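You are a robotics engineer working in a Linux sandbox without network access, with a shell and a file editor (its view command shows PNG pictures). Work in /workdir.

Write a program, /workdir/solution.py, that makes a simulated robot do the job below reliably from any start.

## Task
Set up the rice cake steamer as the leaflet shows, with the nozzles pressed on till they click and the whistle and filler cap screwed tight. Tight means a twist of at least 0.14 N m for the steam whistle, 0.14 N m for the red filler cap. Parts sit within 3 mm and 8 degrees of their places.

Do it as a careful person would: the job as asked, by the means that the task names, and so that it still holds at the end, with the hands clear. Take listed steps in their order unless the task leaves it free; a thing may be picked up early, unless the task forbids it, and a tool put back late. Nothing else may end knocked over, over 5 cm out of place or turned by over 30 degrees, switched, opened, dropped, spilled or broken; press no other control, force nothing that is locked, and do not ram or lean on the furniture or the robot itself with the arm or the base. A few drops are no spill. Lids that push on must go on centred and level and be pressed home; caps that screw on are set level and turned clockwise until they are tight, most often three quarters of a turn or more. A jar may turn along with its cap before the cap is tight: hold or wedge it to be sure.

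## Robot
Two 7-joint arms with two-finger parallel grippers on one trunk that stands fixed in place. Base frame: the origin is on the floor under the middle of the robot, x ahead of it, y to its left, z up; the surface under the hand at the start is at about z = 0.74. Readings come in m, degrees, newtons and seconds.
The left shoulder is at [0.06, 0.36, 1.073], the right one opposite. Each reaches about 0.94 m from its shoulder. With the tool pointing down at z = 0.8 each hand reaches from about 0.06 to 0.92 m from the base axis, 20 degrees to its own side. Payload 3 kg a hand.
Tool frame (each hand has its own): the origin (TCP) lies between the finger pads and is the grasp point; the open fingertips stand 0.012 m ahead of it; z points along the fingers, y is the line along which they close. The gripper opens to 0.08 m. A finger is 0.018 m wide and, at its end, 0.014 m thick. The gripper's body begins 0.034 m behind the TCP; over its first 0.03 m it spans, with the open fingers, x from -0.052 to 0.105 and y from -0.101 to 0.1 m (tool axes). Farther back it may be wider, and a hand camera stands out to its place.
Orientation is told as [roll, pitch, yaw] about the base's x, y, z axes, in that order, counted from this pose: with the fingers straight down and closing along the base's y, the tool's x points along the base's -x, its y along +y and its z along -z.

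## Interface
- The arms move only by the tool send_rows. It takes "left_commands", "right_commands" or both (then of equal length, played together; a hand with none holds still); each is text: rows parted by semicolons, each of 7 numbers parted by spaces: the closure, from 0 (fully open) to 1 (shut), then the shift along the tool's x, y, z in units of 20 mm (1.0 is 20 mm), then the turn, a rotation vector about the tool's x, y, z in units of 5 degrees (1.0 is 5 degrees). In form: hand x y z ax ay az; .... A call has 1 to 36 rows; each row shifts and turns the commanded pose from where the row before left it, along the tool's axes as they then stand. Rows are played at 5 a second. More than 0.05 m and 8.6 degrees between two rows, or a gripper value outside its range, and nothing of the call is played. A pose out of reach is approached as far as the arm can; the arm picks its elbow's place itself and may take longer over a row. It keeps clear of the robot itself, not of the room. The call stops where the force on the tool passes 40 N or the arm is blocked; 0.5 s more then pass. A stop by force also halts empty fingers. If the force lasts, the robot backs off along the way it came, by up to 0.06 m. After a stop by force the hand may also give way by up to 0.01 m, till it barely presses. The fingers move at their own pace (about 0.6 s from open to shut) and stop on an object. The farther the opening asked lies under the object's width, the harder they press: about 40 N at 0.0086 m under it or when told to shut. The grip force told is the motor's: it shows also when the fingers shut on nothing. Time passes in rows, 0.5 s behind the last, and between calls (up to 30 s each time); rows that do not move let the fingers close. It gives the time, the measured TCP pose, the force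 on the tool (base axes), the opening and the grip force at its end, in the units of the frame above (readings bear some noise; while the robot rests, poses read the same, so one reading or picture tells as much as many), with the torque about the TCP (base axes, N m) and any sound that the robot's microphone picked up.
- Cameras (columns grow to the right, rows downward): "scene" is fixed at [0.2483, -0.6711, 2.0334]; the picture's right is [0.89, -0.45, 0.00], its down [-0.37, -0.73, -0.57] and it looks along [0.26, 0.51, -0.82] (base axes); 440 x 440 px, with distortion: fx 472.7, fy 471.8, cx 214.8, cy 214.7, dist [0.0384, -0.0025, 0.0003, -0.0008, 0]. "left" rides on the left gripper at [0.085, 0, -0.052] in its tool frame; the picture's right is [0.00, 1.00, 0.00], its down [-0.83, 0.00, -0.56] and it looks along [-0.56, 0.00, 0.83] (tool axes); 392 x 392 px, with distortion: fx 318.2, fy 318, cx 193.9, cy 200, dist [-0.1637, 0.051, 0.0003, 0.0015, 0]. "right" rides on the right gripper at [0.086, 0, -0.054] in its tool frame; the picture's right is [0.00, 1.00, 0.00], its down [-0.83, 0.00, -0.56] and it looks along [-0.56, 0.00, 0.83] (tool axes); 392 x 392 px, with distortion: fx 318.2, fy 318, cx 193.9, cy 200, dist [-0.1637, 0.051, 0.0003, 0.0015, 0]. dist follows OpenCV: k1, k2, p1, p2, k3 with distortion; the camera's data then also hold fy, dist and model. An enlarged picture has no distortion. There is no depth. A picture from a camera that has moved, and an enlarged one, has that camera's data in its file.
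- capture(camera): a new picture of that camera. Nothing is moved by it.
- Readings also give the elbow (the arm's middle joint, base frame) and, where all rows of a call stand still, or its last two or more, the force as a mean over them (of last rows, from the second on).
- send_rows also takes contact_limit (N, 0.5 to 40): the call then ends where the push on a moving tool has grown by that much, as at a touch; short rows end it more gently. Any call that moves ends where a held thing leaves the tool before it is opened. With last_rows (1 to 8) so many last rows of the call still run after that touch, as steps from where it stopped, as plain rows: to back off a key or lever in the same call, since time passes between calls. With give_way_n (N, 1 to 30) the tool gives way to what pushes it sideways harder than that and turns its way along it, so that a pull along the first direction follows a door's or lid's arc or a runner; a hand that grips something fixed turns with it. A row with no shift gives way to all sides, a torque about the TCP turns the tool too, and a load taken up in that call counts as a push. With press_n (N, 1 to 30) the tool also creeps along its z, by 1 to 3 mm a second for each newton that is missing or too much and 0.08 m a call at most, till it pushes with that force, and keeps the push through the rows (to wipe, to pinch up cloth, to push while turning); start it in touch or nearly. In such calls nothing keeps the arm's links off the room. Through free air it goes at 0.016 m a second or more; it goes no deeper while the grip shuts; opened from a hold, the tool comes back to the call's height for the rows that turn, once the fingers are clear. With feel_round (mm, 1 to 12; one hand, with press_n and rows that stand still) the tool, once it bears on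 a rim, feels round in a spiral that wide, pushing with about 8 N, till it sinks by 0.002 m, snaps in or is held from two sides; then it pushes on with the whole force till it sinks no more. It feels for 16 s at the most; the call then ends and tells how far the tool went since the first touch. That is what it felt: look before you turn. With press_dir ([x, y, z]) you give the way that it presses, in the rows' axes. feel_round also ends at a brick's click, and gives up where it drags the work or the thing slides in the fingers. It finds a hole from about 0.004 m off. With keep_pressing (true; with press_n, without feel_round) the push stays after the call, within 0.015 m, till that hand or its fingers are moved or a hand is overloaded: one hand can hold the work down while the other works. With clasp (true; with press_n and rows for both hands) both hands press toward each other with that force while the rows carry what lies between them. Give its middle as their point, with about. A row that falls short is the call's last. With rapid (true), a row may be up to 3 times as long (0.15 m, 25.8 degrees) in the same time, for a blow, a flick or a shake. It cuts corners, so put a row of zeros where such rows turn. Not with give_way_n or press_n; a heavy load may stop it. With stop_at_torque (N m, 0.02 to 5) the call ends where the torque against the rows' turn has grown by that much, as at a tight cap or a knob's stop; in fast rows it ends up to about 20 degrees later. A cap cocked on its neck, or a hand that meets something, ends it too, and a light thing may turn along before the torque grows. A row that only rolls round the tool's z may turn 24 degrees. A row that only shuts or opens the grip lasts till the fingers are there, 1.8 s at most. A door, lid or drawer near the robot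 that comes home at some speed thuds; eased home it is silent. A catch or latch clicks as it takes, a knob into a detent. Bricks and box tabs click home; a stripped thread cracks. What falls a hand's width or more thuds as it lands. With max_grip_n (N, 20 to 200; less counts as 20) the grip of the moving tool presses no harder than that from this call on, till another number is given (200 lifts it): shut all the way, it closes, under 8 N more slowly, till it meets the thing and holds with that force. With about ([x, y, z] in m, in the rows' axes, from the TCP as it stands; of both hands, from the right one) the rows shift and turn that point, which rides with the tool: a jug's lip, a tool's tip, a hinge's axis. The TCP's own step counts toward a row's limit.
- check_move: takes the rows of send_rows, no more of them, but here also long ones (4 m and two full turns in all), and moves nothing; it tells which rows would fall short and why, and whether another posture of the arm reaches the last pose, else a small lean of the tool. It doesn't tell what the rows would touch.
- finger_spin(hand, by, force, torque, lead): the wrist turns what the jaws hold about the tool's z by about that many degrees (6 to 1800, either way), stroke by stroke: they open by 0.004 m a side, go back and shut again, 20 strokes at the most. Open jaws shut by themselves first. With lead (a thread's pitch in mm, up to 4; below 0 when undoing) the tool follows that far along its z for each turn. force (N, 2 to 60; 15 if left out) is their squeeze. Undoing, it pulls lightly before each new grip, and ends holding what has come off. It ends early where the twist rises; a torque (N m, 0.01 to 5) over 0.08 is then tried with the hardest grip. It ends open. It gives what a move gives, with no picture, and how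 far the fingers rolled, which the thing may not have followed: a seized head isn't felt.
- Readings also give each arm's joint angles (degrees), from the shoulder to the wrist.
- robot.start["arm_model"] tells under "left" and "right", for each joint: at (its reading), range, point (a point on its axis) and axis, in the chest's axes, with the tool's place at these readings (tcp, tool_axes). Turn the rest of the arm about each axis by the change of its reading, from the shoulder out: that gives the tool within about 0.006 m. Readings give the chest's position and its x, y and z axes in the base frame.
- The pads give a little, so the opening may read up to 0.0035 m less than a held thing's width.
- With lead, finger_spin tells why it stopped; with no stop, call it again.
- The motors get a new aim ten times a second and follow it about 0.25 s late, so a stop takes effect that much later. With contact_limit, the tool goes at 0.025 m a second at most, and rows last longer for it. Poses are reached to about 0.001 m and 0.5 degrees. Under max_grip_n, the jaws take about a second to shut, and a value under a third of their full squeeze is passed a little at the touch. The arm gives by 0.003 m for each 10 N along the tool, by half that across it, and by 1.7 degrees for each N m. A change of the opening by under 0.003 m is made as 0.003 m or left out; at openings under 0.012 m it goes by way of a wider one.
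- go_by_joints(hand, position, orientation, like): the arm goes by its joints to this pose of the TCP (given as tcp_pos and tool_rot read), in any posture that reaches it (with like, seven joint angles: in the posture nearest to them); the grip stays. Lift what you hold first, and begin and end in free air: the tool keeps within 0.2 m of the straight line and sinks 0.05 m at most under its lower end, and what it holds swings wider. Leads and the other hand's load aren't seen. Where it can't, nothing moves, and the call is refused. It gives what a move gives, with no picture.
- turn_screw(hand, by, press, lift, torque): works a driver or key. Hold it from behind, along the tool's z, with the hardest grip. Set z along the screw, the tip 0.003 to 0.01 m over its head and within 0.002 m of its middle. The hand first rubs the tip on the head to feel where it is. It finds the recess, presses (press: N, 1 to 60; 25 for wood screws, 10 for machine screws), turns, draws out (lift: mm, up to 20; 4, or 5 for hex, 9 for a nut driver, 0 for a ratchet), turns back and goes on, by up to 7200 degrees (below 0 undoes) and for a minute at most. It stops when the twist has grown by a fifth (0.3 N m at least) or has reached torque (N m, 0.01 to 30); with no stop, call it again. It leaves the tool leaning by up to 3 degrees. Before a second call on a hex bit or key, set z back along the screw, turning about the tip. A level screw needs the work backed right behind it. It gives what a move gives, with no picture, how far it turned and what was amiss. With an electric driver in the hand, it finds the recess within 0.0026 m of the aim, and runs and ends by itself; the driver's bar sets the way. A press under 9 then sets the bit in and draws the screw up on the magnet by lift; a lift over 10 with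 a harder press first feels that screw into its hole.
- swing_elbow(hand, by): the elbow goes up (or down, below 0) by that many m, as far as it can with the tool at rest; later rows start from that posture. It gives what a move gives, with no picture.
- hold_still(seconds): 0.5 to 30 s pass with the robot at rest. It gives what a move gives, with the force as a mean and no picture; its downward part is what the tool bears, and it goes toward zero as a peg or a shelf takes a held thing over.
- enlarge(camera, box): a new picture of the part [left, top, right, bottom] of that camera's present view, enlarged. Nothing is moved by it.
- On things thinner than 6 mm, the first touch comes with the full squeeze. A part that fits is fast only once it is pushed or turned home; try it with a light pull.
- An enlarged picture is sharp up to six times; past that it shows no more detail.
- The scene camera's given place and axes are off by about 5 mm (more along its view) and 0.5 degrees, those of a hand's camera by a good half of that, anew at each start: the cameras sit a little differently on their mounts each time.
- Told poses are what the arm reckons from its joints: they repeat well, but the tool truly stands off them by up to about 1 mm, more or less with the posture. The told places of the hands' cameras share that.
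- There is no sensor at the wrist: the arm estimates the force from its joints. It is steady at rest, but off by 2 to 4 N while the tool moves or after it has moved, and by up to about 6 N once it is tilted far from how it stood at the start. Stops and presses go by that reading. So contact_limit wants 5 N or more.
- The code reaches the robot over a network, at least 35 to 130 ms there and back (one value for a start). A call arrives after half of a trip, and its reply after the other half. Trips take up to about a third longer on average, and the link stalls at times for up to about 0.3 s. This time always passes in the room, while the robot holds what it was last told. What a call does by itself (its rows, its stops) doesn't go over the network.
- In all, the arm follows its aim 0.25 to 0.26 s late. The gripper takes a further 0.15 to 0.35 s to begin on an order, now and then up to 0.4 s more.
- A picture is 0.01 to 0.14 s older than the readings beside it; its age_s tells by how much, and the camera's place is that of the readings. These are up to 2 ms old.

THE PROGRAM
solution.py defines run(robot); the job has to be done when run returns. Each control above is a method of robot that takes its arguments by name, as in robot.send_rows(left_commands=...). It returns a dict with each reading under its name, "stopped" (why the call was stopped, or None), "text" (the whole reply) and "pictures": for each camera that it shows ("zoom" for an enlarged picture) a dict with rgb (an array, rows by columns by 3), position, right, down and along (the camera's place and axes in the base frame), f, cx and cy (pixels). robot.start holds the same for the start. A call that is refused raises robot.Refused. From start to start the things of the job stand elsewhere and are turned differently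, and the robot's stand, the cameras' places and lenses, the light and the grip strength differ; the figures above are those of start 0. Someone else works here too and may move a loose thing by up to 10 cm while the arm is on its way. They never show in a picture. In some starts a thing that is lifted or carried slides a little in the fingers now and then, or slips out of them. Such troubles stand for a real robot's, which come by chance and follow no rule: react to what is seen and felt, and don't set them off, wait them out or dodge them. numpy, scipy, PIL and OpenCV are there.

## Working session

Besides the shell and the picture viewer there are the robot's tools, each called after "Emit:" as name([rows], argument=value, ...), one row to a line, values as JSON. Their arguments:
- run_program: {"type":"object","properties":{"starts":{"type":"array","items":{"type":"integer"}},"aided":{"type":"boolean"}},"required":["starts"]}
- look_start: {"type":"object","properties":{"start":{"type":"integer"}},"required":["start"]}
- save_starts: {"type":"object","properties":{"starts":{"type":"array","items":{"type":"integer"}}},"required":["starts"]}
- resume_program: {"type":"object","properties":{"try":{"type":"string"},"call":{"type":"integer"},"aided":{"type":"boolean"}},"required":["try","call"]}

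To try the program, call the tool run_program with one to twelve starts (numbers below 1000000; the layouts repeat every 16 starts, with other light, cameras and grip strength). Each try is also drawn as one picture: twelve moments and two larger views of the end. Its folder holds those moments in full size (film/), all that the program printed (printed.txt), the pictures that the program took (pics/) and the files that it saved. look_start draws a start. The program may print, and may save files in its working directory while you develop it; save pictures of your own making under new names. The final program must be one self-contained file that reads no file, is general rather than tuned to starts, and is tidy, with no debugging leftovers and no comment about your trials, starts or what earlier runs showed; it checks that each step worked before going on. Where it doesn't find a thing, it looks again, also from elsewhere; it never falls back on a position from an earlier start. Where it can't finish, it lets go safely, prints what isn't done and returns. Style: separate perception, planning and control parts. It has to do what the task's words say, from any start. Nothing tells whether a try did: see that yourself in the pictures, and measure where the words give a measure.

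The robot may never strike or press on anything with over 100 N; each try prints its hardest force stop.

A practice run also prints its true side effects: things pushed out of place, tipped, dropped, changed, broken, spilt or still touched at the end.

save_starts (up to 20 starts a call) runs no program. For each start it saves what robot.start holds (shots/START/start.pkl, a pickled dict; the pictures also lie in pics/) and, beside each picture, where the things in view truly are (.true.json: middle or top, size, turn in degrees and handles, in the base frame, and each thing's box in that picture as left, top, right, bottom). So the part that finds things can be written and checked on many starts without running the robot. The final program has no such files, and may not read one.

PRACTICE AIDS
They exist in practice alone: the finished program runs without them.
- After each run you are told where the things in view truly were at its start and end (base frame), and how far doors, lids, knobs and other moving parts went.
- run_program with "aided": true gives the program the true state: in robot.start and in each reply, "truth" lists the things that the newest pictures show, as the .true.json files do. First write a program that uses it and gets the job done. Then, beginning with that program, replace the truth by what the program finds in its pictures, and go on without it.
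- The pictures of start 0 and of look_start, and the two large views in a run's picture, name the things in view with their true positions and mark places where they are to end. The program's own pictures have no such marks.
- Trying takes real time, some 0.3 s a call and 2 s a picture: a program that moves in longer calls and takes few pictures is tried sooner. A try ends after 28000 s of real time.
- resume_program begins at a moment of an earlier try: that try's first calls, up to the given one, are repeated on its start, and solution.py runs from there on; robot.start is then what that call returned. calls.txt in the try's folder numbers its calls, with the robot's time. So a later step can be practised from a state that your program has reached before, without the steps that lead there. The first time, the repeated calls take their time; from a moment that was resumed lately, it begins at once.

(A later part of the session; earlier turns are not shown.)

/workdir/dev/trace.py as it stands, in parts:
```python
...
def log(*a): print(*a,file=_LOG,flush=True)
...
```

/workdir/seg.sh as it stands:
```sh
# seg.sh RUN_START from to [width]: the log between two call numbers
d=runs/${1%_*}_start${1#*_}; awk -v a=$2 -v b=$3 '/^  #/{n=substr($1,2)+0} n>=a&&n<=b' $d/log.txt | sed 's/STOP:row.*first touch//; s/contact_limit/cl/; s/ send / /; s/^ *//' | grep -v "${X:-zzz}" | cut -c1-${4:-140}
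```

```bash
cd /workdir && cat src/40_reach.py src/35_scene.py
```

```text
# ======================================================================================================
# Planning
# ======================================================================================================

class Chain:
    """The kinematics of one arm."""
    EASY_POSTURE = np.array([0, 20, 0, 115, 0, 45, 0.0])

    def __init__(self, start, side):
        model = start['arm_model'][side]
        chest, tool = shift(*start['chest position']), shift(*model['tcp'])
        chest[:3, :3], tool[:3, :3] = np.transpose(start['chest axes']), np.transpose(model['tool_axes'])
        self.tool = chest @ tool
        self.points = transform(chest, model['point'])
        self.axes = unit(np.array(model['axis']) @ chest[:3, :3].T)
        self.zero = np.array(model['at'])
        self.low, self.high = np.transpose(model['range'])
        self.shoulder = self.points[0]
        self.sense = -np.sign(self.axes[0, 2])
        self.other_hand = next(pose[:2, 3] for other, pose in PARKED.items() if other != side)

    def forward(self, angles):
        """For rows of joint angles: the tool's poses, and the joints' places and axes."""
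        frames = np.tile(np.eye(4), (len(angles), 1, 1))
        step, points, axes = frames.copy(), [], []
        for point, axis, angle in zip(self.points, self.axes, np.radians(angles - self.zero).T):
            points.append(frames[:, :3, :3] @ point + frames[:, :3, 3])
            axes.append(frames[:, :3, :3] @ axis)
            step[:, :3, :3] = Rotation.from_rotvec(angle[:, None] * axis).as_matrix()
            step[:, :3, 3] = point - step[:, :3, :3] @ point
            frames = frames @ step
        return frames @ self.tool, np.stack(points, 1), np.stack(axes, 1)

    def lean_and_yaw(self, pose):
        """The tool's lean from straight down (a rotation vector), and its yaw within the wrist's travel."""
        lean = unit(np.cross(-Z, pose[:3, 2])) * np.radians(angle_between(-Z, pose[:3, 2]))
        yaw = heading(-Rotation.from_rotvec(-lean).apply(pose[:3, 0]))
        middle = heading(pose[:3, 3] - self.shoulder) + self.sense * (self.low[6] + self.high[6]) / 2
        return lean, middle + wrap(yaw - middle)

    def postures(self, poses):
        """For each pose: the joint angles that reach it with the elbow up (nan if none do), and the middles of the
        balls that then cover the wrist and the forearm, which bulges toward the other arm."""
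        easy = np.tile(self.EASY_POSTURE, (len(poses), 1))
        for row, pose in zip(easy, poses):
            bearing = heading(pose[:3, 3] - self.shoulder)
            row[[0, 6]] = self.sense * np.array([-bearing, self.lean_and_yaw(pose)[1] - bearing])
        angles = easy.copy()
        for _ in range(18):
            tools, points, axes = self.forward(angles)
            spin = Rotation.from_matrix(poses[:, :3, :3] @ tools[:, :3, :3].transpose(0, 2, 1)).as_rotvec()
            error = np.c_[poses[:, :3, 3] - tools[:, :3, 3], 0.3 * spin]
            slopes = np.concatenate([np.cross(axes, tools[:, None, :3, 3] - points), 0.3 * axes], 2)
            normal = slopes.transpose(0, 2, 1) @ slopes + (1e-4 + 0.02 * length(error))[:, None, None] * np.eye(6)
            step = np.degrees(slopes @ np.linalg.solve(normal, error[..., None]))[..., 0]
            angles += step / np.maximum(1, np.abs(step).max(1, keepdims=True) / 25)
        angles[length(error) > 0.5 * MM] = np.nan
        elbow, wrist, bulge = points[:, 3], points[:, 4], -0.075 * self.sense * axes[:, 5]
        balls = [wrist + share * (elbow - wrist) + out * bulge for share in (0, 0.15, 0.3, 0.5) for out in (0, 1)]
        balls.append((wrist + tools[:, :3, 3] - 0.207 * tools[:, :3, 2]) / 2)
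        return angles, np.stack(balls, 1)

    def between(self, start, end, step=0.045, turn_step=8.0):
        """Poses along a straight line, turning the way round that the wrist can follow."""
        (lean0, yaw0), (lean1, yaw1) = self.lean_and_yaw(start), self.lean_and_yaw(end)
        turned = abs(yaw1 - yaw0) + np.degrees(length(lean1 - lean0))
        count = 1 + int(max(length(end[:3, 3] - start[:3, 3]) / step, turned / turn_step))
        return [nudged(turn(Z, yaw0 + s * (yaw1 - yaw0)) @ FINGERS_DOWN,
                       np.r_[start[:3, 3] + s * (end[:3, 3] - start[:3, 3]), lean0 + s * (lean1 - lean0)])
                for s in np.arange(1, count + 1) / count]


class Relief:
    """The heights of all that stands on the table. What lies over them can be reached from straight above."""
    CORNER, CELLS = np.array([-0.1, -1.0]), (1400, 2100)
    MARGINS = (1, 2, 4, 7, 12)      # mm of room to the side, as the cells are 1 mm wide

    def __init__(self, table, things):
        heights = np.full(self.CELLS, 1000, np.int16)
        cv2.fillConvexPoly(heights, self.polygon(table), 0)
        cv2.polylines(heights, [self.polygon(table)], True, 0, 260)
        heights[:int((table[:, 0].min() - self.CORNER[0]) / MM)] = 0
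        hulls = [transform(thing.pose, hull) for thing in things for hull in thing.kind.shape.hulls]
        for hull in sorted(hulls, key=lambda hull: hull[:, 2].max()):
            cv2.fillConvexPoly(heights, self.polygon(hull), round((hull[:, 2].max() - TABLE_Z) / MM))
        self.table = table
        self.layers = [cv2.dilate(heights, disc(margin)) for margin in self.MARGINS]

    def polygon(self, points):
        return cv2.convexHull(np.int32(np.rint((points[:, :2] - self.CORNER) / MM))[:, ::-1].copy())

    def height_over(self, points, layer=-1):
        cells = np.clip(np.rint((points[..., :2] - self.CORNER) / MM).astype(int), 0, np.subtract(self.CELLS, 1))
        return points[..., 2] - TABLE_Z - MM * self.layers[layer][cells[..., 0], cells[..., 1]]

    def room(self, points):
        """How many mm the points could go to any side without meeting something."""
        for layer in reversed(range(len(self.MARGINS))):
            points = points[self.height_over(points, layer) < 0]
            if not len(points):
                return self.MARGINS[layer]
        return 0

    def free_spots(self, chains, radius, count=5):
        """The best places on the table for a thing of that radius: roomy ones that both arms reach with ease."""
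        free = np.uint8(self.layers[0][::10, ::10] == 0)
        free &= cv2.fillConvexPoly(np.zeros_like(free), self.polygon(self.table) // 10, 1)
        room = cv2.distanceTransform(free, cv2.DIST_L2, 5) * 10 * MM
        places = self.CORNER + np.stack(np.indices(room.shape), -1) * 10 * MM
        arms = sum(np.abs(length(places - chain.shoulder[:2]) - 0.53) < 0.2 for chain in chains)
        worth = (np.minimum(room, radius + 0.1) + 0.1 * places[..., 0] + 0.08 * arms) * (arms > 0) * (room > 0.04)
        spots = []
        while len(spots) < count and worth.max() > 0:
            spots.append(places.reshape(-1, 2)[worth.argmax()])
            worth[length(places - spots[-1]) < 0.08] = 0
        return spots


@functools.lru_cache(maxsize=32)
def hand_points(opening):
    return np.vstack([Shape(boxes=finger_boxes(opening)).surface(3 * MM), GRIPPER_BODY.surface(9 * MM)])


def arm_points(balls):
    return np.vstack(balls[:, None] + WRIST_BALL)


def pose_costs(chains, relief, poses, openings):
    """How awkward it is for each arm (rows) to bring its hand down to each pose (columns); inf where it can't."""
    costs = np.full((len(chains), len(poses)), np.inf)
    rooms = [relief.room(transform(pose, points[::16])) and relief.room(transform(pose, points))
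             for pose, points in zip(poses, map(hand_points, np.broadcast_to(openings, len(poses))))]
    clear = np.flatnonzero(rooms)
    for row, chain in zip(costs, chains) if len(clear) else ():
        for i, angles, balls in zip(clear, *chain.postures(np.array(poses)[clear])):
            spare = min(np.min(angles - chain.low), np.min(chain.high - angles), angles[3] - 25)
            lean = angle_between(poses[i][:3, 2], -Z)
            apart = length(np.vstack([balls, poses[i][:3, 3]])[:, :2] - chain.other_hand).min()
            if spare > 12 and balls[0, 0] > 0.18 and lean < 76 and apart > 0.22:
                room = min(rooms[i], relief.room(arm_points(balls)))
                row[i] = 12 / room + 25 / spare + lean / 12 if room else np.inf
    return costs


def route(chain, relief, start, end, points, step=0.045):
    """Tool poses up from the start, over all that is between and down to the end, for a tool with these points."""
    across = [start, *chain.between(start, end, step / 3.1, 2.6)]
    needed = [pose[2, 3] + 0.025 - relief.height_over(np.vstack([transform(pose, points), arm_points(balls)])).min()
              for pose, balls in zip(across, chain.postures(np.array(across))[1])]
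    needed = np.minimum(needed, TABLE_Z + 0.45)
    needed = np.maximum(maximum_filter1d(needed, 11, mode='nearest'), [pose[2, 3] for pose in across])
    heights = np.minimum(np.maximum.accumulate(needed), np.maximum.accumulate(needed[::-1])[::-1])
    raised = [shift(z=height - pose[2, 3]) @ pose for pose, height in zip(across, heights)]
    stops = [start, *raised[:-1:3], raised[-1], end]
    return [pose for a, b in zip(stops, stops[1:]) if not np.allclose(a, b) for pose in chain.between(a, b, step)]
class Scene:
    """What is known of the table and of the things on it."""

    def __init__(self):
        self.table = None
        self.things = []
        self.mounted = {}       # (kind, seat): the thing that sits there
        self.fast = set()       # those of them that need no more pressing or screwing
        self.first_seen = {}    # kind: where its middle was

    def the(self, kind):
        return next((thing for thing in self.things if thing.kind is kind), None)

    def steamer(self):
        return [self.the(BOILER), *self.mounted.values()]

    def loose(self, *kinds):
        return [thing for thing in self.things if thing.kind in kinds and thing not in self.steamer()]

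    def place(self, kind, seat):
        return self.the(BOILER if kind is LID else LID).pose @ shift(*np.multiply(seat, MM))

    def bearer(self, kind, seat):
        """The thing that a part goes onto."""
        nozzle = self.mounted.get((NOZZLE, (*seat[:2], FOOT)))
        return self.the(BOILER) if kind is LID else nozzle or self.the(LID)

    def ready(self, kind, seat):
        """Whether all that lies under the seat is in place."""
        under = [step for step in STEPS[:STEPS.index((kind, seat))] if step[0] is LID or step[1][:2] == seat[:2]]
        return all(map(self.done, under))

    def covered(self, kind, seat):
        return any(step in self.mounted and step[1][:2] == seat[:2] for step in STEPS[STEPS.index((kind, seat)) + 1:])

    def done(self, step):
        return self.mounted.get(step) in self.fast

    def mount(self, thing, seat, fast):
        self.mounted[thing.kind, seat] = thing
        self.things += [thing] * (thing not in self.things)
        self.fast = self.fast | {thing} if fast else self.fast - {thing}

    def levelled(self, pose):
        """The pose of a lid that is down in the boiler, at the place of this one."""
        return shift(*pose[:2, 3], self.place(*STEPS[0])[2, 3]) @ turn(Z, heading(pose[:3, 0]))

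    def note_lid(self, pose):
        """Notes the pose of the mounted lid, and whether it is still down or rides on the boiler's rim."""
        lid, level = self.the(LID), self.levelled(pose)
        down = transform(pose - level, LID.shape.corners)[:, 2].max() < 0.6 * SKIRT * MM
        self.move(lid, pose)
        lid.pose = level if down else pose
        self.mount(lid, *LID.seats, down)

    def topmost(self, thing):
        """The loose part that lies on the thing, or else the thing itself."""
        return next((other for other in self.loose(*PARTS)
                     if other.bottom > thing.bottom + 5 * MM and gap(other, [thing.body]) < 5 * MM), thing)

    def move(self, thing, pose):
        """Notes a thing's new pose. What belongs to the steamer slides as one."""
        if thing not in self.steamer():
            thing.pose = pose
            return
        spin = turn(Z, heading(pose[:3, 0]) - heading(thing.pose[:3, 0]))
        change = shift(*pose[:2, 3]) @ spin @ shift(*-thing.pose[:2, 3])
        for each in self.steamer():
            each.pose = change @ each.pose

    def glimpse(self, thing, pose):
        """Notes a pose that was seen from afar: not its height, and for the steamer only a clear change."""
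        if thing.bottom < TABLE_Z + 3 * MM:
            pose = shift(z=TABLE_Z - Thing(thing.kind, pose).bottom) @ pose
        else:
            pose = shift(z=thing.pose[2, 3] - pose[2, 3]) @ pose
        if thing not in self.mounted.values():
            thing.pose = pose
        elif length(transform(pose - thing.pose, thing.kind.shape.corners)[:, :2]).max() > 5 * MM:
            self.move(thing, pose)

    def missing(self):
        return [kind for kind in (*BIG_THINGS, *PARTS)
                if sum(thing.kind is kind for thing in self.things) < max(len(kind.seats), 1)]

    def survey(self, views):
        """Finds all things anew in views of the whole table."""
        self.table = find_table(views) if self.table is None else self.table
        if self.table is None:
            return
        found = self.find_steamer(views) if self.mounted else []
        for kind in 2 * BIG_THINGS:     # twice, as each shows more clearly once its neighbours are known
            if not any(thing.kind is kind for thing in found):
                rests = LID_RESTS if kind is LID else [np.eye(4)]
                found += filter(None, [find_big(kind, views, self.table, bodies(found), rests)])
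        boiler, self.things = self.the(BOILER), found
        if boiler and not self.the(BOILER) and self.the(LID) and self.the(LID).bottom > TABLE_Z + 0.05:
            found.append(boiler)        # hidden under the lid
        self.things = found + PartFinder(views, self.table, found).find()
        for thing in self.things:
            self.glimpse(thing, thing.pose)
            self.first_seen.setdefault(thing.kind, thing.middle)

    def find_steamer(self, views):
        lid = self.the(LID)
        fit = locate(lid, views, bodies(self.steamer(), lid))
        seen = fit if fit.support > 0.5 else find_big(LID, views, self.table, [], [shift(z=LID.seats[0][2] * MM)])
        if seen:
            self.glimpse(lid, seen.pose)
        return self.steamer()

    def refresh(self, view):
        """Corrects the places of the things in a near view. Gives those that are not where they were."""
        gone = []
        for thing in [self.the(LID), *self.loose(RACK, *PARTS)] + [self.the(BOILER)] * (not self.mounted):
            others = bodies(self.things, thing)
            if Trace(*thing.body, view, others).share > 0.7:
                fit = locate(thing, [view], others)
                if fit.support > 0.35:
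                    self.glimpse(thing, fit.pose)
                else:
                    gone.append(thing)
        return gone
```

```bash
cd /workdir && cat src/00_head.py src/12_kinds.py; cat ed.py build.py; ls dev
```

```text
"""Sets up the rice cake steamer as its leaflet shows.

The order is: lid on the boiler, filler cap, whistle, four nozzles, four strainers, four moulds, pusher.

The file has five parts: models (what the things look like), perception (where they are), planning
(how a hand can take and set them), control (moving the arms) and the job that ties these together.
Poses are 4 x 4 matrices in the base frame, lengths are metres and angles degrees unless noted.
"""
import collections
import contextlib
import functools
import itertools
from dataclasses import dataclass, replace

import cv2
import numpy as np
from scipy.ndimage import find_objects, maximum_filter1d
from scipy.spatial.transform import Rotation

MM = 0.001
X, Y, Z = np.eye(3)


def shift(x=0.0, y=0.0, z=0.0):
    pose = np.eye(4)
    pose[:3, 3] = x, y, z
    return pose


def turn(axis, degrees):
    pose = np.eye(4)
    pose[:3, :3] = cv2.Rodrigues(np.radians(degrees) * np.asarray(axis, float))[0]
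    return pose


def inverse(pose):
    return np.linalg.inv(pose)


def transform(pose, points):
    return np.asarray(points) @ pose[:3, :3].T + pose[:3, 3]


def length(vectors):
    return np.linalg.norm(vectors, axis=-1)


def unit(vectors):
    return vectors / np.maximum(length(vectors), 1e-12)[..., None]


def heading(vector):
    return np.degrees(np.arctan2(vector[1], vector[0]))


def angle_between(a, b):
    return np.degrees(np.arccos(np.clip(np.dot(unit(a), unit(b)), -1, 1)))


def tilt_of(pose):
    return angle_between(pose[:3, 2], Z)


def wrap(degrees):
    return (degrees + 180) % 360 - 180


def nudged(pose, change):
    """The pose shifted by change[:3] and turned about its own origin by the rotation vector change[3:]."""
    result = pose.copy()
    result[:3, :3] = Rotation.from_rotvec(change[3:]).as_matrix() @ pose[:3, :3]
    result[:3, 3] += change[:3]
    return result


def difference(pose, start):
    """The change that nudges start onto pose."""
    spin = Rotation.from_matrix(pose[:3, :3] @ start[:3, :3].T).as_rotvec()
    return np.r_[pose[:3, 3] - start[:3, 3], spin]


def disc(radius):
    return cv2.getStructuringElement(cv2.MORPH_ELLIPSE, (2 * int(radius) + 1,) * 2)
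@dataclass(eq=False)
class Kind:
    """A sort of thing. Its frame has z up along its axis and the origin under its foot. Given in mm."""
    name: str
    shape: Shape
    tint: tuple
    face: tuple = ()            # big things: (x, half length, half width, z) of what shows from above
    rests: tuple = (0,)         # the tilts in which it can lie on a level surface
    bore: tuple = ()            # (radius, height) of an edge in its foot, if both ends have the same outline
    sway: float = 10            # the tilt from which it comes back to standing; 0 if it needs a holder
    leans: bool = False         # whether it can stand aslant in a holder or on a thread
    grips: tuple = ()           # (height, width) of the places where the pads can hold it
    grip_axis: tuple = (0, 0)
    seats: tuple = ()           # (x, y, z) of its places, on the lid or (the lid's own) on the boiler
    sinks: float = 0            # how far it goes down from meeting its place to being home
    enters: float = 6           # under which height over its home it must first bear, if it has gone in
    fixing: str = 'set'         # 'set', 'press' or 'screw'
    travel: float = 0           # how far it goes down in being pressed or screwed on
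    pitch: float = 0            # of its thread


@dataclass(eq=False)
class Thing:
    kind: Kind
    pose: np.ndarray

    @property
    def body(self):
        return self.kind.shape, self.pose

    @property
    def middle(self):
        return transform(self.pose, self.kind.shape.middle)

    @property
    def bottom(self):
        return transform(self.pose, self.kind.shape.corners)[:, 2].min()

    @property
    def flipped(self):
        return self.pose @ shift(*2 * self.kind.shape.middle) @ turn(X, 180)


def resting(shape, tilt):
    """The pose in which the body, tilted about y, lies on the plane z = 0 with its middle over the origin."""
    pose = turn(Y, tilt)
    return shift(*-transform(pose, shape.middle)[:2], -transform(pose, shape.corners)[:, 2].min()) @ pose


def lid_shape():
    stubs = [(x, STUB_Y) for x in STUB_XS]
    posts = [(stub, [(5.8, 0), (5.8, 6.8), (4.3, 8.7)]) for stub in stubs]
    posts += [(KNOB, [(9, 0), (11.7, 12), (11.7, 22), (9.5, 25)]),
              (NECK, [(11.55, 0), (11.55, 10), (10.3, 11.5)]),
              (TUBE, [(9.65, 0), (9.65, 30.1)]),
              (STUD, [(3.5, 0), (3.5, 8.5), (2.5, 10)])]
    rings = [(stub, z, r) for stub in stubs for z, r in ((0, 5.6), (8.7, 3.8))]
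    rings += [(NECK, 0, 11.55), (NECK, 11.5, 9.8), (TUBE, 0, 9.65), (TUBE, 30.1, 9.65), (TUBE, 30.1, 7.45),
              (KNOB, 23.5, 11)]
    return Shape(cones=[cone for at, profile in posts for cone in lathe([(r, PLATE + z) for r, z in profile], *at)],
                 boxes=[(-134, 134, -69, 69, SKIRT, PLATE), (-128, 128, -63, 63, 0, SKIRT)],
                 rings=[(*at, PLATE + z, r) for at, z, r in rings],
                 lines=rectangle(134, 69, PLATE, 2))


def leaflet_shape():
    """A folded card: its face rises from the front edge at x = 0, and a prop stands behind it."""
    slope = np.tan(np.radians(60))
    steps = [(x, x + 12, -210, 210, max(x * slope - 10, 0), 5 + x * slope) for x in range(0, 165, 6)]
    sides = [(0, y, 5, 165, y, 5 + 165 * slope) for y in (-210, 210)]
    return Shape(boxes=[*steps, (165, 215, -210, 210, 0, 290), (10, 215, -210, 210, 0, 4)],
                 lines=[(0, -210, 5, 0, 210, 5), *sides])


def turned_part(profile, rings, dots=None):
    return Shape(lathe(profile), rings=[(0, 0, z, r) for r, z in rings], dots=dots)


# Tints: the lowest and highest log(green / red), log(green / blue) and brightness.
GREEN = ((0.25, 0.0, 0), (2.0, 2.0, 1))
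STEEL = ((-0.22, -0.3, 0), (0.2, 0.3, 1))
SILVER = ((-0.2, -0.25, 0.27), (0.2, 0.3, 1))
BRASS = ((-0.8, 0.68, 0.12), (0.15, 4.0, 1))
BAMBOO = ((-0.35, 0.35, 0.08), (0.15, 1.4, 1))
WOOD = ((-0.8, 0.2, 0.08), (-0.19, 0.95, 1))
RED = ((-4.0, -0.3, 0.15), (-0.8, 0.5, 1))
TINTS = (GREEN, STEEL, SILVER, BRASS, BAMBOO, WOOD, RED)
TABLE_HUE = (0.47, 0.36)        # the first two of these for the table in plain light

TABLE_Z = 0.74
SKIRT, PLATE, FOOT = 8, 10.3, 11.1      # heights on the lid: its rim's underside, its top, the feet of its parts
STUB_XS, STUB_Y = (-90, -30, 30, 90), -32
KNOB, NECK, STUD, TUBE = (0, 18), (-90, 33), (55, 33), (108, 36)
RACK_HOLES = (-100, -50, 0, 50, 100)

BOILER = Kind('boiler', tint=STEEL, face=(0, 132, 67, 85), shape=Shape(
    boxes=[(-132, 132, -67, 67, 0, 85), (-148, 148, -30, 30, 55, 75)],
    lines=rectangle(132, 67, 85, 6) + rectangle(129, 64, 85, 6)))
RACK = Kind('rack', tint=WOOD, face=(0, 125, 28, 24), shape=Shape(
    boxes=[(-125, 125, -28, 28, 0, 24)], lines=rectangle(125, 28, 24, 2),
    rings=[(x, 0, 24, 5.9) for x in RACK_HOLES]))
LEAFLET = Kind('leaflet', leaflet_shape(), STEEL, face=(30, 30, 212, 5))
LID = Kind('lid', lid_shape(), STEEL, face=(0, 134, 69, PLATE),
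           grips=((25, 23.4),), grip_axis=KNOB, seats=((0, 0, 85 - SKIRT),), sinks=SKIRT, enters=3.5)
CAP = Kind('filler cap',
           turned_part([(16.5, 0), (17.1, 1), (17.1, 13), (16.2, 14.2)], [(16.2, 14.2), (16.5, 0), (12.3, 0)]),
           RED, rests=(0, 90, 180), bore=(12.3, 0), sway=30, grips=((11, 34.2), (5, 34.2)),
           seats=((*NECK, FOOT),), sinks=10.5, enters=8, fixing='screw', travel=4, pitch=2)
WHISTLE = Kind('whistle',
               turned_part([(12.4, 0), (12.4, 12.1), (7.35, 12.1), (7.35, 56.1), (4, 60)],
                           [(12.3, 0), (12.3, 12.1), (4, 60), (7.35, 56.1), (4.3, 0)]),
               BRASS, rests=(0, 96.5), leans=True, grips=((44, 14.7),),
               seats=((*STUD, FOOT),), sinks=9, enters=7.5, fixing='screw', travel=3.5, pitch=1.2)
NOZZLE = Kind('nozzle',
              turned_part([(21, 0), (21, 3.5), (13.5, 3.5), (13.5, 15.5), (12.4, 18.5)],
                          [(21, 0), (21, 3.5), (12.4, 18.5), (7.4, 18.5), (7.4, 0)]),
              BRASS, rests=(0, 120, 180), sway=45, grips=((13.8, 27), (17.5, 27), (2, 42)),
              seats=tuple((x, STUB_Y, FOOT) for x in STUB_XS), sinks=8, enters=8, fixing='press', travel=5.5)
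STRAINER = Kind('strainer',
                turned_part([(4.6, 0), (5.7, 1.5), (5.7, 7), (12.8, 7), (12.8, 14), (11.8, 17)],
                            [(11.8, 17), (12.8, 7), (4.6, 0)], dots=(17, 9.2, 12)),
                SILVER, rests=(0, 41, 90, 180), grips=((15, 25.6), (10, 25.6)),
                seats=tuple((x, STUB_Y, FOOT + 11.5) for x in STUB_XS), sinks=7)
MOULD = Kind('mould', turned_part([(19, 0), (19, 72)], [(19, 72), (15.45, 72), (19, 0), (15.6, 0)]),
             BAMBOO, rests=(0, 90), bore=(14.3, 2), grips=((61, 38), (11, 38)),
             seats=tuple((x, STUB_Y, FOOT + 3.5) for x in STUB_XS), sinks=25)
PUSHER = Kind('pusher',
              turned_part([(4, 0), (5.45, 2), (5.45, 86), (7.5, 86), (8.9, 89), (8.9, 116), (7.5, 118)],
                          [(8.6, 116.7), (8.35, 87.8), (5.45, 2)]),
              WOOD, rests=(0, 88), sway=0, leans=True, grips=((104, 17.8),), seats=((*TUBE, FOOT),), sinks=29)
# A loose lid lies on the table or on the boiler's rim, or is propped up at an end or a side.
LID_RESTS = [np.eye(4), shift(z=81 * MM)] + [
    shift(z=half * MM * np.sin(np.radians(tilt))) @ turn(axis, sign * tilt)
    for axis, half, tilt in ((Y, 128, 6), (X, 63, 12), (Y, 128, 22), (Y, 128, 32), (X, 63, 45)) for sign in (-1, 1)]
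# How a mounted lid is raised and tilted if a side or an end of it comes up onto the boiler's rim.
LID_RIDES = [shift(z=SKIRT / 2 * MM) @ turn(axis, tilt) for axis, tilt in ((X, -3.6), (X, 3.6), (Y, -1.8), (Y, 1.8))]
BIG_THINGS = (LEAFLET, LID, BOILER, RACK)
PARTS = (CAP, WHISTLE, NOZZLE, STRAINER, MOULD, PUSHER)
STEPS = [(kind, seat) for kind in (LID, *PARTS) for seat in kind.seats]     # in the leaflet's order

FULL_OPENING = 0.08
PAD_MIDDLE = 3.5 * MM
FINGERS_DOWN = turn(Y, 180)
NOMINAL_MOUNT = shift(0.0862, 0, -0.0543) @ turn(Y, -34.23) @ turn(Z, 90)
PICTURE_SIZE = 392
PAD_BOXES = ((0, 262, 120, 382), (272, 262, 392, 382))     # where the open pads show in the hand's picture


def finger_boxes(opening):
    half = opening / 2 / MM
    return [(-x, x, *sorted((side * (half + y0), side * (half + y1))), z0, z1) for side in (-1, 1)
            for x, y0, y1, z0, z1 in ((9, 0, 14.5, -6, 12.3), (10, 7, 21, -14, -5), (11, 10, 27, -40, -13))]


def pad_edges(opening):
    """The edges of the finger pads in the tool's frame."""
    half = opening / 2 / MM
    edges = [(8.75, 9.4, -5, 8.75, 9.4, 9), (-8.75, 1, -5.18, -8.75, 6.5, -5.18), (8.75, 1, 9.89, 8.75, 7.5, 9.89),
             (8, 8, -5.6, -8, 8, -5.6), (8.75, 1, -5.1, 8.75, 6.5, -5.1)]
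    return Shape(boxes=[(-0.1, 0.1) * 3], lines=[(x0, side * (half + y0), z0, x1, side * (half + y1), z1)
                                                 for side in (-1, 1) for x0, y0, z0, x1, y1, z1 in edges])


GRIPPER_BODY = Shape(boxes=[(-22, 22, -102, 102, -100, -33), (-31, 31, -45, 45, -100, -70),
                            (-53, -20, -18, 18, -84, -44), (-38, 38, -86, 0, -155, -108), (-6, 6, 0, 104, -128, -100),
                            (72, 112, -16, 16, -76, -56), (78, 106, -16, 16, -82, -50), (82, 100, -16, 16, -86, -46),
                            (20, 60, -16, 16, -108, -72), (55, 90, -16, 16, -96, -60)],
                     cones=lathe([(47, -268), (47, -100)]))
WRIST_BALL = 0.07 * np.array([      # the lower half of a ball as thick as the arm
    (x, y, -np.sqrt(1 - x * x - y * y))
    for x, y in itertools.product(np.linspace(-0.99, 0.99, 11), repeat=2) if x * x + y * y < 1])
"""Small helpers for editing the sources."""
import re
def sub(f,old,new):
    p='/workdir/'+f; t=open(p).read(); assert t.count(old)==1,(f,t.count(old),old[:60]); open(p,'w').write(t.replace(old,new))
def func(f,name,new):
    """Replaces the function or method of that name (with nothing, if new is empty)."""
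    p='/workdir/'+f; L=open(p).read().split('\n'); i=[k for k,l in enumerate(L) if re.match(r'\s*def %s\('%name,l)]; assert len(i)==1,(f,name,i); i=i[0]
    ind=len(L[i])-len(L[i].lstrip()); j=i+1
    while j<len(L) and (not L[j].strip() or len(L[j])-len(L[j].lstrip())>ind): j+=1
    if new:
        while not L[j-1].strip(): j-=1
    L[i:j]=new.strip('\n').split('\n') if new else []
    open(p,'w').write('\n'.join(L).rstrip('\n')+'\n')
"""build.py [dev modules...]: joins src/*.py into solution.py; dev modules are appended for practice runs."""
import glob,sys
text='\n\n'.join(open(f).read() for f in sorted(glob.glob('/workdir/src/*.py')))
open('/workdir/final.py','w').write(text)
for m in sys.argv[1:]: text+='\n\n'+open(f'/workdir/dev/{m}.py').read()
open('/workdir/solution.py','w').write(text); compile(text,'solution.py','exec'); print(len(text.split('\n')),'lines')
__pycache__
arrange.py
arrange2.py
base.py
e1.py
e2.py
e3.py
meas.py
off.py
probe60.py
putback.py
rec.py
trace.py
upto.py
```

```bash
cd /workdir && cat dev/trace.py | head -120; cat lg.sh; ls -d */ | head -30
```

```text
import pickle, time, os, sys
np.set_printoptions(precision=2,suppress=True,linewidth=200)
_LOG=open('log.txt','w'); CALLS=[0]; NV=[0]; TRUTH={}; NOW=[0]; J={}
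def log(*a): print(*a,file=_LOG,flush=True)
def fmt(p): return '[%.1f %.1f %.1f]'%tuple(np.asarray(p)[:3]*1e3)
def dfmt(a,b):
    d=difference(a,b); return fmt(d)+'(%.1f %.1f %.1f)'%tuple(np.degrees(d[3:]))
def short(t): return t.replace('the force on the tool changed by as much as was asked','touch').replace("; the commanded pose now lies on the row's line, as far along as the tool got",'').replace('stopped in ','').replace(' (left hand)','').replace(' (right hand)','')
class Spy:
    def __init__(s,r): s.r=r; s.start=r.start; s.Refused=r.Refused
    def __getattr__(s,n):
        f=getattr(s.r,n)
        def g(**k):
            try: r=f(**k)
            except s.Refused as e: log('  REFUSED',n,e); raise
            CALLS[0]+=1; NOW[0]=r.get('time',NOW[0])
            if n=='finger_spin' and 'fingers rolled' not in r:
                log('KEYS',list(r)); r['fingers rolled']=float(r['text'].split('fingers rolled:')[1].split()[0])
            if 'truth' in r: TRUTH['last']=r['truth']
            if n not in('enlarge','capture'):
                h=k.get('hand') or ('left' if 'left_commands' in k else 'right'); rows=k.get(h+'_commands','').count(';')+1
                extra=[l for l in r['text'].split('\n') if l.strip() and not l.startswith(('time','left_','right_','chest','left joints','right joints','stopped')) and 'stops so far' not in l]
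                log('  #%d t%.0f %s %s n%d'%(CALLS[0],r['time'],n[:4],h[0],rows),*('%s=%s'%(a,b) for a,b in k.items() if 'commands' not in a and a not in('hand','press_dir','max_grip_n','position','orientation','like')),fmt(r[h+'_tcp_pos']),r[h+'_tool_rot'],'F',r[h+'_wrist_force'],'w%.1f/%.0f'%(r[h+'_gripper_width']*1e3,r[h+'_gripper_force']),'STOP:'+short(r['stopped']) if r['stopped'] else '',*extra,*(('from',J.get(h),'to',np.int32(r[h+'_joint angles']),fmt(k['position'])) if 'like' in k else ())); J[h]=np.int32(r[h+'_joint angles'])
            return r
        return g
def keep(name,view,**extra):
    d=dict(png=cv2.imencode('.png',view.rgb[:,:,::-1])[1],f=view.focal,cx=view.centre[0]+.5,cy=view.centre[1]+.5,camera=view.camera,blockers=[(s.boxes/MM,p) for s,p in view.blockers[:1]],**extra)
    pickle.dump(d,open(name+'.pkl','wb'))
os.makedirs('v',exist_ok=True)
_view=Arm.view
def view(self,picture):
    v=_view(self,picture); NV[0]+=1; v.n=NV[0]; keep('v/%d'%v.n,v,tool=self.pose,truth=TRUTH.get('last')); return v
Arm.view=view
FITS=open('fits.pkl','wb'); KK={k.name:k for k in (*BIG_THINGS,*PARTS)}; SH={id(k.shape):k.name for k in KK.values()}
def _wrap(name):
    f=globals()[name]
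    def g(thing,views,*a,**k):
        fit=f(thing,views,*a,**k); vs=[v.n for v in (views if isinstance(views,list) else [views])]
        others=a[1] if name=='locate_held' else a[0]
        pickle.dump(dict(fn=name,kind=thing.kind.name,guess=thing.pose,pose=fit.pose,views=vs,support=fit.support,caller=sys._getframe(1).f_code.co_name,others=[(SH[id(s)],p) for s,p in others if id(s) in SH]),FITS); FITS.flush()
        m=shift(*thing.kind.shape.middle); T=inverse(a[0]) if name=='locate_held' else np.eye(4)
        if sys._getframe(1).f_code.co_name!='refresh' or fit.support<.65: log('   ',name,thing.kind.name,vs,'s%.2f n%d'%(fit.support,fit.count),dfmt(T@fit.pose@m,T@thing.pose@m))
        return fit
    globals()[name]=g
_wrap('locate'); _wrap('locate_held')
def save_state(job,tag=''):
    s=job.scene; w=job.worker; st=dict(table=s.table,things=[(t.kind.name,t.pose) for t in s.things],mounted=[(k.name,k.seats.index(seat),s.things.index(t),t in s.fast) for (k,seat),t in s.mounted.items()],first={k.name:v for k,v in s.first_seen.items()},side=w.arm.side,
        arms={h:{k:v for k,v in a.__dict__.items() if k not in('robot','chain')} for h,a in w.arms.items()})
    pickle.dump(st,open('v/state_%d.pkl'%CALLS[0],'wb')); log('STATE',CALLS[0],tag,'cpu %.0f'%time.process_time(),'real %.0f'%(time.time()-T0))
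T0=time.time()
def _hook(cls,name,before=None,after=None):
    f=getattr(cls,name)
    def g(self,*a,**k):
        if before: before(self,*a,**k)
        try: r=f(self,*a,**k)
        except Trouble as e:
            if name in('do','review','set_down'): log('TROUBLE',name,e)
            raise
        if after: after(self,r,*a,**k)
        return r
    setattr(cls,name,g)
def tdesc(t): return '%s %s t%.0f'%(t.kind.name,fmt(t.middle),tilt_of(t.pose))
_hook(Job,'do',lambda j,k,s:save_state(j,'%s %d'%(k.name,k.seats.index(s))))
_hook(Job,'take_stock',lambda j,**k:save_state(j,'stock'))
_hook(Job,'choose',None,lambda j,t,*a:log('PLAN',tdesc(t.thing),t.ending,t.grasp.side,'lean%.0f op%.0f c%.1f/%.1f'%(180-tilt_of(t.grasp.tool),t.grasp.opening*1e3,t.grasp.cost,t.cost)))
_hook(Scene,'refresh',None,lambda s,r,v:r and log('GONE',v.n,[tdesc(t) for t in r]))
_ls=is_seated
def is_seated(thing,view,others):
    fits=[]; fe=fit_edges
    globals()['fit_edges']=lambda *a,**k:fits.append(fe(*a,**k)) or fits[-1]
    try: r=_ls(thing,view,others)
    finally: globals()['fit_edges']=fe
    fit=max(fits,key=lambda f:f.support); m=shift(*thing.kind.shape.middle); who=sys._getframe(1).f_code.co_name; ok=bool(r)
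    pickle.dump(dict(fn='seated',kind=thing.kind.name,guess=thing.pose,pose=fit.pose,views=[view.n],support=fit.support,caller=who+'-+'[ok],others=[(SH[id(s)],p) for s,p in others if id(s) in SH]),FITS); FITS.flush()
    log('    seated',who,ok,thing.kind.name,[view.n],'s%.2f n%d'%(fit.support,fit.count),dfmt(fit.pose@m,thing.pose@m)); return r
_ir=is_reversed
def is_reversed(t,v):
    r=_ir(t,v)
    if r: log('REVERSED',tdesc(t),v.n)
    return r
_hook(Worker,'review',None,lambda w,r:r or log('REVIEW changed',[(k.name,k.seats.index(s)) for k,s in w.scene.mounted]))
OLD=[]
def _surveyed(s,r,views):
    log('SURVEY',views[0].n,views[-1].n,'missing',[k.name for k in s.missing()],'changed',[tdesc(t) for t in s.things if OLD and not any(k is t.kind and length(m-t.middle)<.006 for k,m in OLD)])
    pickle.dump([(t.kind.name,t.pose) for t in s.things],open('v/survey_%d.pkl'%views[0].n,'wb'))
_hook(Scene,'survey',lambda s,v:OLD.__setitem__(slice(None),[(t.kind,t.middle) for t in s.things]),_surveyed)
_hook(Worker,'insert',None,lambda w,r,g:log('INSERT',w.held.kind.name,r,dfmt(w.arm.pose@w.grasp.hold,g),'lean%.0f'%(180-tilt_of(w.arm.pose))))
_hook(Arm,'twist',None,lambda a,r,*x,**k:log('TWIST',np.array(r),'mean %.2f'%np.mean(r[-5:])))
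def open_job(robot):
    spy=Spy(robot); st=None
    if robot.start.get('time',1)>0:
        folder,call,*more=open('/workdir/tmp/resume.txt').read().split(); spy.start=pickle.load(open(f'/workdir/runs/{folder}/v/start.pkl','rb')); st=pickle.load(open(f'/workdir/runs/{folder}/v/state_{call}.pkl','rb')); CALLS[0]=int(call)
    pickle.dump(spy.start,open('v/start.pkl','wb')); job=Job(spy)
    if st:
        s=job.scene; s.table=st['table']; s.things=[Thing(KK[n],p) for n,p in st['things']]; s.mounted={(KK[n],KK[n].seats[j]):s.things[i] for n,j,i,f in st['mounted']}; s.fast={s.things[i] for n,j,i,f in st['mounted'] if f}; s.first_seen={KK[n]:v for n,v in st['first'].items()}
        for h,a in job.worker.arms.items(): a.__dict__.update(st['arms'][h])
        job.worker.arm=job.worker.arms[st['side']]
        if not more: job.take_stock=lambda **k:job.__dict__.pop('take_stock')
    return job
def run(robot):
    cv2.setNumThreads(1); job=open_job(robot); job.run(); job.report(); save_state(job,'end')
    import resource; log('RSS',resource.getrusage(resource.RUSAGE_SELF).ru_maxrss//1024)
# lg.sh RUN [pattern] [width]: the notable lines of each try's log
DEF='TROUBLE|GONE|REVERSED|REVIEW|leant|Traceback|REFUSED|INSERT.*False|STOP:[^r t]|STOP:row [0-9]+: [^t]|STOP:row [0-9]+: th|reach|thud|crack|SURVEY.*\[.[a-z]'
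for d in runs/$1*; do echo "== $d $(grep -c . $d/log.txt) $(grep 'STATE' $d/log.txt | tail -1) $(grep RSS $d/log.txt)"; grep -E "${2:-$DEF}" $d/log.txt | sed "s,; the commanded pose is now the measured one,,; s,did not get where it was sent,NOGO," | uniq | head -${N:-14} | cut -c1-${3:-220}; done
data/
dev/
pics/
runs/
shots/
src/
start0/
tmp/
v/
```

```bash
cd /workdir && df -h /workdir | tail -1; python3 - <<'E'
import glob,re,collections,numpy as np
D=collections.defaultdict(list)
for f in sorted(glob.glob('runs/0[23]*/log.txt')):
    for l in open(f):
        m=re.match(r'INSERT (.*) (True|False) \[(.*?)\]',l)
        if m:
            v=np.array(m.group(3).split(),float); D[m.group(1),m.group(2)].append((np.hypot(*v[:2]),v[2],f.split('/')[1]))
for k,v in sorted(D.items()):
    v.sort(); a=np.array([x[0] for x in v]); print(k,len(v),'med %.1f'%np.median(a),[(round(x[0],1),x[1],x[2]) for x in v[-4:]])
E
bash seg.sh 031_start84 40 175 170 | grep -v 'locate ' | head -70
```

```text
/dev/vda        252G   13G   69G  16% /
('filler cap', 'False') 1 med 0.7 [(np.float64(0.7), np.float64(14.8), '030_start94')]
('filler cap', 'True') 46 med 0.3 [(np.float64(0.9), np.float64(4.4), '020_start36'), (np.float64(1.1), np.float64(4.8), '027_start71'), (np.float64(1.1), np.float64(4.5), '031_start88'), (np.float64(3.1), np.float64(4.7), '022_start56')]
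('lid', 'False') 1 med 0.5 [(np.float64(0.5), np.float64(6.9), '031_start84')]
('lid', 'True') 46 med 0.5 [(np.float64(0.9), np.float64(0.7), '021_start51'), (np.float64(1.0), np.float64(0.4), '030_start91'), (np.float64(1.0), np.float64(0.6), '031_start88'), (np.float64(1.0), np.float64(0.9), '022_start61')]
('mould', 'False') 3 med 5.8 [(np.float64(2.9), np.float64(12.7), '020_start36'), (np.float64(5.8), np.float64(11.5), '020_start36'), (np.float64(10.1), np.float64(9.8), '020_start36')]
('mould', 'True') 180 med 0.5 [(np.float64(1.7), np.float64(1.8), '031_start88'), (np.float64(2.2), np.float64(1.8), '031_start84'), (np.float64(2.5), np.float64(0.2), '031_start81'), (np.float64(3.7), np.float64(2.1), '020_start36')]
('nozzle', 'False') 52 med 0.7 [(np.float64(1.6), np.float64(24.5), '020_start34'), (np.float64(1.7), np.float64(18.5), '020_start45'), (np.float64(1.8), np.float64(16.9), '020_start36'), (np.float64(1.9), np.float64(21.6), '020_start34')]
('nozzle', 'True') 182 med 0.4 [(np.float64(0.8), np.float64(6.5), '020_start34'), (np.float64(0.8), np.float64(6.4), '021_start50'), (np.float64(0.8), np.float64(6.5), '030_start79'), (np.float64(0.8), np.float64(7.0), '022_start78')]
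('pusher', 'True') 51 med 0.4 [(np.float64(1.0), np.float64(-0.4), '021_start54'), (np.float64(1.1), np.float64(0.1), '030_start79'), (np.float64(1.1), np.float64(-0.5), '031_start86'), (np.float64(1.2), np.float64(0.4), '027_start69')]
('strainer', 'True') 180 med 0.7 [(np.float64(2.4), np.float64(2.6), '031_start84'), (np.float64(2.5), np.float64(2.1), '022_start57'), (np.float64(3.4), np.float64(4.4), '027_start70'), (np.float64(3.4), np.float64(0.6), '027_start68')]
('whistle', 'True') 47 med 0.8 [(np.float64(2.6), np.float64(4.1), '022_start63'), (np.float64(2.9), np.float64(3.3), '031_start85'), (np.float64(4.3), np.float64(2.2), '022_start60'), (np.float64(5.3), np.float64(4.7), '031_start88')]awk: fatal: cannot open file `runs/031_startstart84/log.txt' for reading: No such file or directory
```

```bash
cd /workdir; cat seg.sh; bash seg.sh 031_84 85 160 150 | grep -v 'locate ' | head -40; grep -A8 'INSERT whistle' runs/022_start60/log.txt | cut -c1-150 | head -12
```

```text
# seg.sh RUN_START from to [width]: the log between two call numbers
d=runs/${1%_*}_start${1#*_}; awk -v a=$2 -v b=$3 '/^  #/{n=substr($1,2)+0} n>=a&&n<=b' $d/log.txt | sed 's/STOP:row.*first touch//; s/contact_limit/cl/; s/ send / /; s/^ *//' | grep -v "${X:-zzz}" | cut -c1-${4:-140}
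#85 t76 l n2 cl=8 [861.7 410.0 769.8] [0.2, -8.1, -64.9] F [1.0, -2.6, 1.5] w32.8/0 
#86 t78 l n2 [861.7 410.0 769.8] [0.2, -8.1, -64.9] F [1.3, -2.7, 1.6] w23.4/34 
#87 t79 l n5 [861.8 409.4 798.9] [0.3, -8.1, -64.9] F [-0.7, -0.8, -4.9] w23.4/33 
locate_held lid [15] s0.85 n170 [0.2 0.0 0.6](0.2 0.1 -0.0)
#92 t87 l n27 [517.9 -22.2 938.2] [0.2, -8.1, -22.6] F [0.0, -0.3, -3.3] w23.4/33 
locate_held lid [16] s0.84 n172 [-0.0 0.0 0.3](0.0 0.1 0.0)
#97 t91 l n7 [524.4 -24.7 879.3] [0.3, -8.1, -22.1] F [0.3, -0.9, -5.1] w23.4/33 
#98 t92 l n4 cl=8 [524.4 -24.7 866.3] [0.3, -8.1, -22.1] F [-0.5, -0.7, -2.7] w23.4/33 
#99 t94 l n3 cl=8 [525.0 -24.5 858.3] [0.1, -8.4, -22.1] F [-0.8, -1.9, -2.1] w23.4/32 
#100 t95 l n7 cl=6 [525.1 -24.6 854.9] [0.1, -8.5, -22.1] F [-1.7, -0.4, -2.6] w23.4/33 STOP:row 4: touch
#101 t98 l n15 press_n=9 [525.0 -25.0 854.8] [0.4, -8.5, -22.1] F [-2.8, 1.9, 5.4] w23.4/33 
#102 t100 l n2 [525.0 -25.0 854.8] [0.3, -8.5, -22.1] F [-1.9, 0.5, 2.8] w23.4/33 
#103 t116 l n5 press_n=9 feel_round=4 [525.5 -25.2 853.3] [0.3, -8.1, -22.5] F [-1.8, -0.5, 3.9] w23.7/33  the left tool went since the first touch: [
#104 t117 l n2 [525.5 -25.2 853.3] [0.2, -8.2, -22.5] F [0.0, -1.4, 0.6] w23.7/33 
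INSERT lid False [0.5 0.0 6.9](0.1 -0.0 -0.3) lean8
#105 t119 l n5 [525.6 -25.2 882.5] [0.2, -8.2, -22.0] F [1.8, 0.0, -5.0] w23.7/33 
TROUBLE do the lid does not go into its place
#106 t124 l n17 [622.9 124.4 815.3] [-2.1, -8.7, -29.3] F [2.8, -0.7, 1.3] w0.0/26 STOP:row 17: the force on the tool passed its limit at 112 N (the r
#107 t126 l n4 [622.0 124.7 873.7] [-2.1, -8.7, -29.8] F [1.6, 0.7, -1.0] w0.0/26 
STATE 107 stock cpu 23 real 211
#108 t129 l n14 [359.6 497.7 1171.0] [0.2, 9.9, 0.0] F [0.9, -1.4, -1.5] w0.0/26 
#109 t130 go_b l n1 [359.7 498.1 1170.7] [0.3, 10.0, 0.0] F [0.3, -0.3, -0.6] w0.0/25  from [-10 -36  -9 136  -8  89 -16] to [-22 -35   0 136  -4  88 
#110 t131 r n2 [360.0 -399.6 1170.0] [-0.1, 10.0, 0.1] F [0.7, 0.5, -0.6] w80.1/0 
#111 t132 go_b r n1 [360.0 -399.6 1170.0] [-0.1, 10.0, 0.1] F [0.7, 0.5, -0.5] w80.1/0  from [ -7 -40   0 139  -1  90  -7] to [ -7 -40   0 139  -1  90
#112 t134 l n8 [479.9 239.7 1170.3] [0.3, 29.9, 0.2] F [1.0, -0.6, -1.9] w80.1/0 
#117 t137 l n6 [669.9 219.9 1169.6] [0.2, 15.2, 0.3] F [0.5, -1.1, 0.6] w80.1/0 
#122 t140 l n9 [680.0 540.4 1169.3] [-0.2, 15.0, 0.0] F [-0.4, 0.0, -0.7] w80.1/0 
#127 t142 l n6 [479.7 550.0 1169.4] [-0.1, 29.7, -0.2] F [-0.2, 0.0, -0.6] w80.1/0 
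#132 t143 l n4 [360.1 499.6 1169.5] [0.0, 10.1, -0.2] F [-0.2, -0.8, -1.1] w80.1/0 
#133 t144 go_b l n1 [359.6 500.0 1169.9] [0.0, 10.1, -0.2] F [1.4, -0.7, -1.3] w80.1/0  from [-31 -35   6 136   0  88 -26] to [-23 -35   0 136  -3  88
#134 t147 r n9 [479.5 -79.7 1169.4] [-0.2, 30.0, -0.1] F [0.0, 1.0, -1.1] w80.1/0 
#139 t149 r n5 [649.5 -100.0 1169.7] [0.0, 15.0, -0.1] F [0.5, 1.2, -3.0] w80.1/0 
#144 t151 r n8 [680.1 -400.3 1169.5] [0.1, 14.9, -0.1] F [-0.1, 0.1, 0.3] w80.1/0 
#149 t153 r n6 [480.1 -399.9 1170.0] [-0.2, 29.9, -0.1] F [-0.2, 1.1, -2.5] w80.1/0 
#154 t155 r n4 [359.7 -400.3 1170.3] [0.0, 9.9, 0.1] F [2.0, -1.5, -0.9] w80.1/0 
#155 t156 go_b r n1 [360.1 -400.1 1170.2] [0.0, 10.0, 0.1] F [1.9, -1.5, -1.5] w80.1/0  from [-15 -40   6 139   2  90 -11] to [ -7 -40   0 139  -1  90
SURVEY 17 24 missing [] changed ['boiler [482.4 34.0 782.5] t0', 'lid [619.7 108.6 799.3] t45']
STATE 155 lid 0 cpu 205 real 445
#156 t189 l n13 [628.6 124.5 952.2] [0.1, 0.0, -60.0] F [-0.1, 0.4, -2.1] w80.1/0 
#157 t191 go_b l n1 [629.0 124.6 952.4] [0.0, -0.2, -60.0] F [0.0, -0.7, -2.1] w80.1/0  from [  3  20  20 111  -9  50 -31] to [ 21  19   0 111   0  49
INSERT whistle True [4.3 0.1 2.2](-0.2 -0.9 0.1) lean1
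  #806 t1039 send l n2 [570.1 167.1 879.4] [1.0, 0.1, -75.5] F [-0.9, -0.3, 1.0] w25.0/0 
  #807 t1040 send l n4 [570.2 167.3 939.1] [1.0, 0.1, -75.5] F [-3.1, 1.0, -0.2] w25.0/0 
    seated check_seat True whistle [178] s0.94 n221 [0.2 0.1 0.1](-0.0 0.0 0.0)
  #809 t1044 send l n13 [359.6 500.2 1170.5] [-0.1, 9.9, -0.2] F [-2.0, 1.3, 0.9] w25.0/0 
  #810 t1046 go_b l n1 [359.7 500.0 1170.2] [-0.1, 10.0, 0.1] F [-2.6, -0.6, 2.4] w25.0/0  from [ 12 -40 -26 135 -17  92  -6] to [-22 -35   0 136  -3 
  #811 t1050 send r n16 [565.9 169.5 939.3] [0.2, 0.0, 74.4] F [0.3, -0.9, -1.5] w80.0/0 
  #812 t1053 send r n2 [566.2 169.3 940.1] [0.2, 0.0, 74.3] F [1.1, -2.1, -2.1] w25.0/0 
    locate whistle [179] s0.94 n220 [3.2 -0.4 1.0](0.2 -0.0 -0.1)
```

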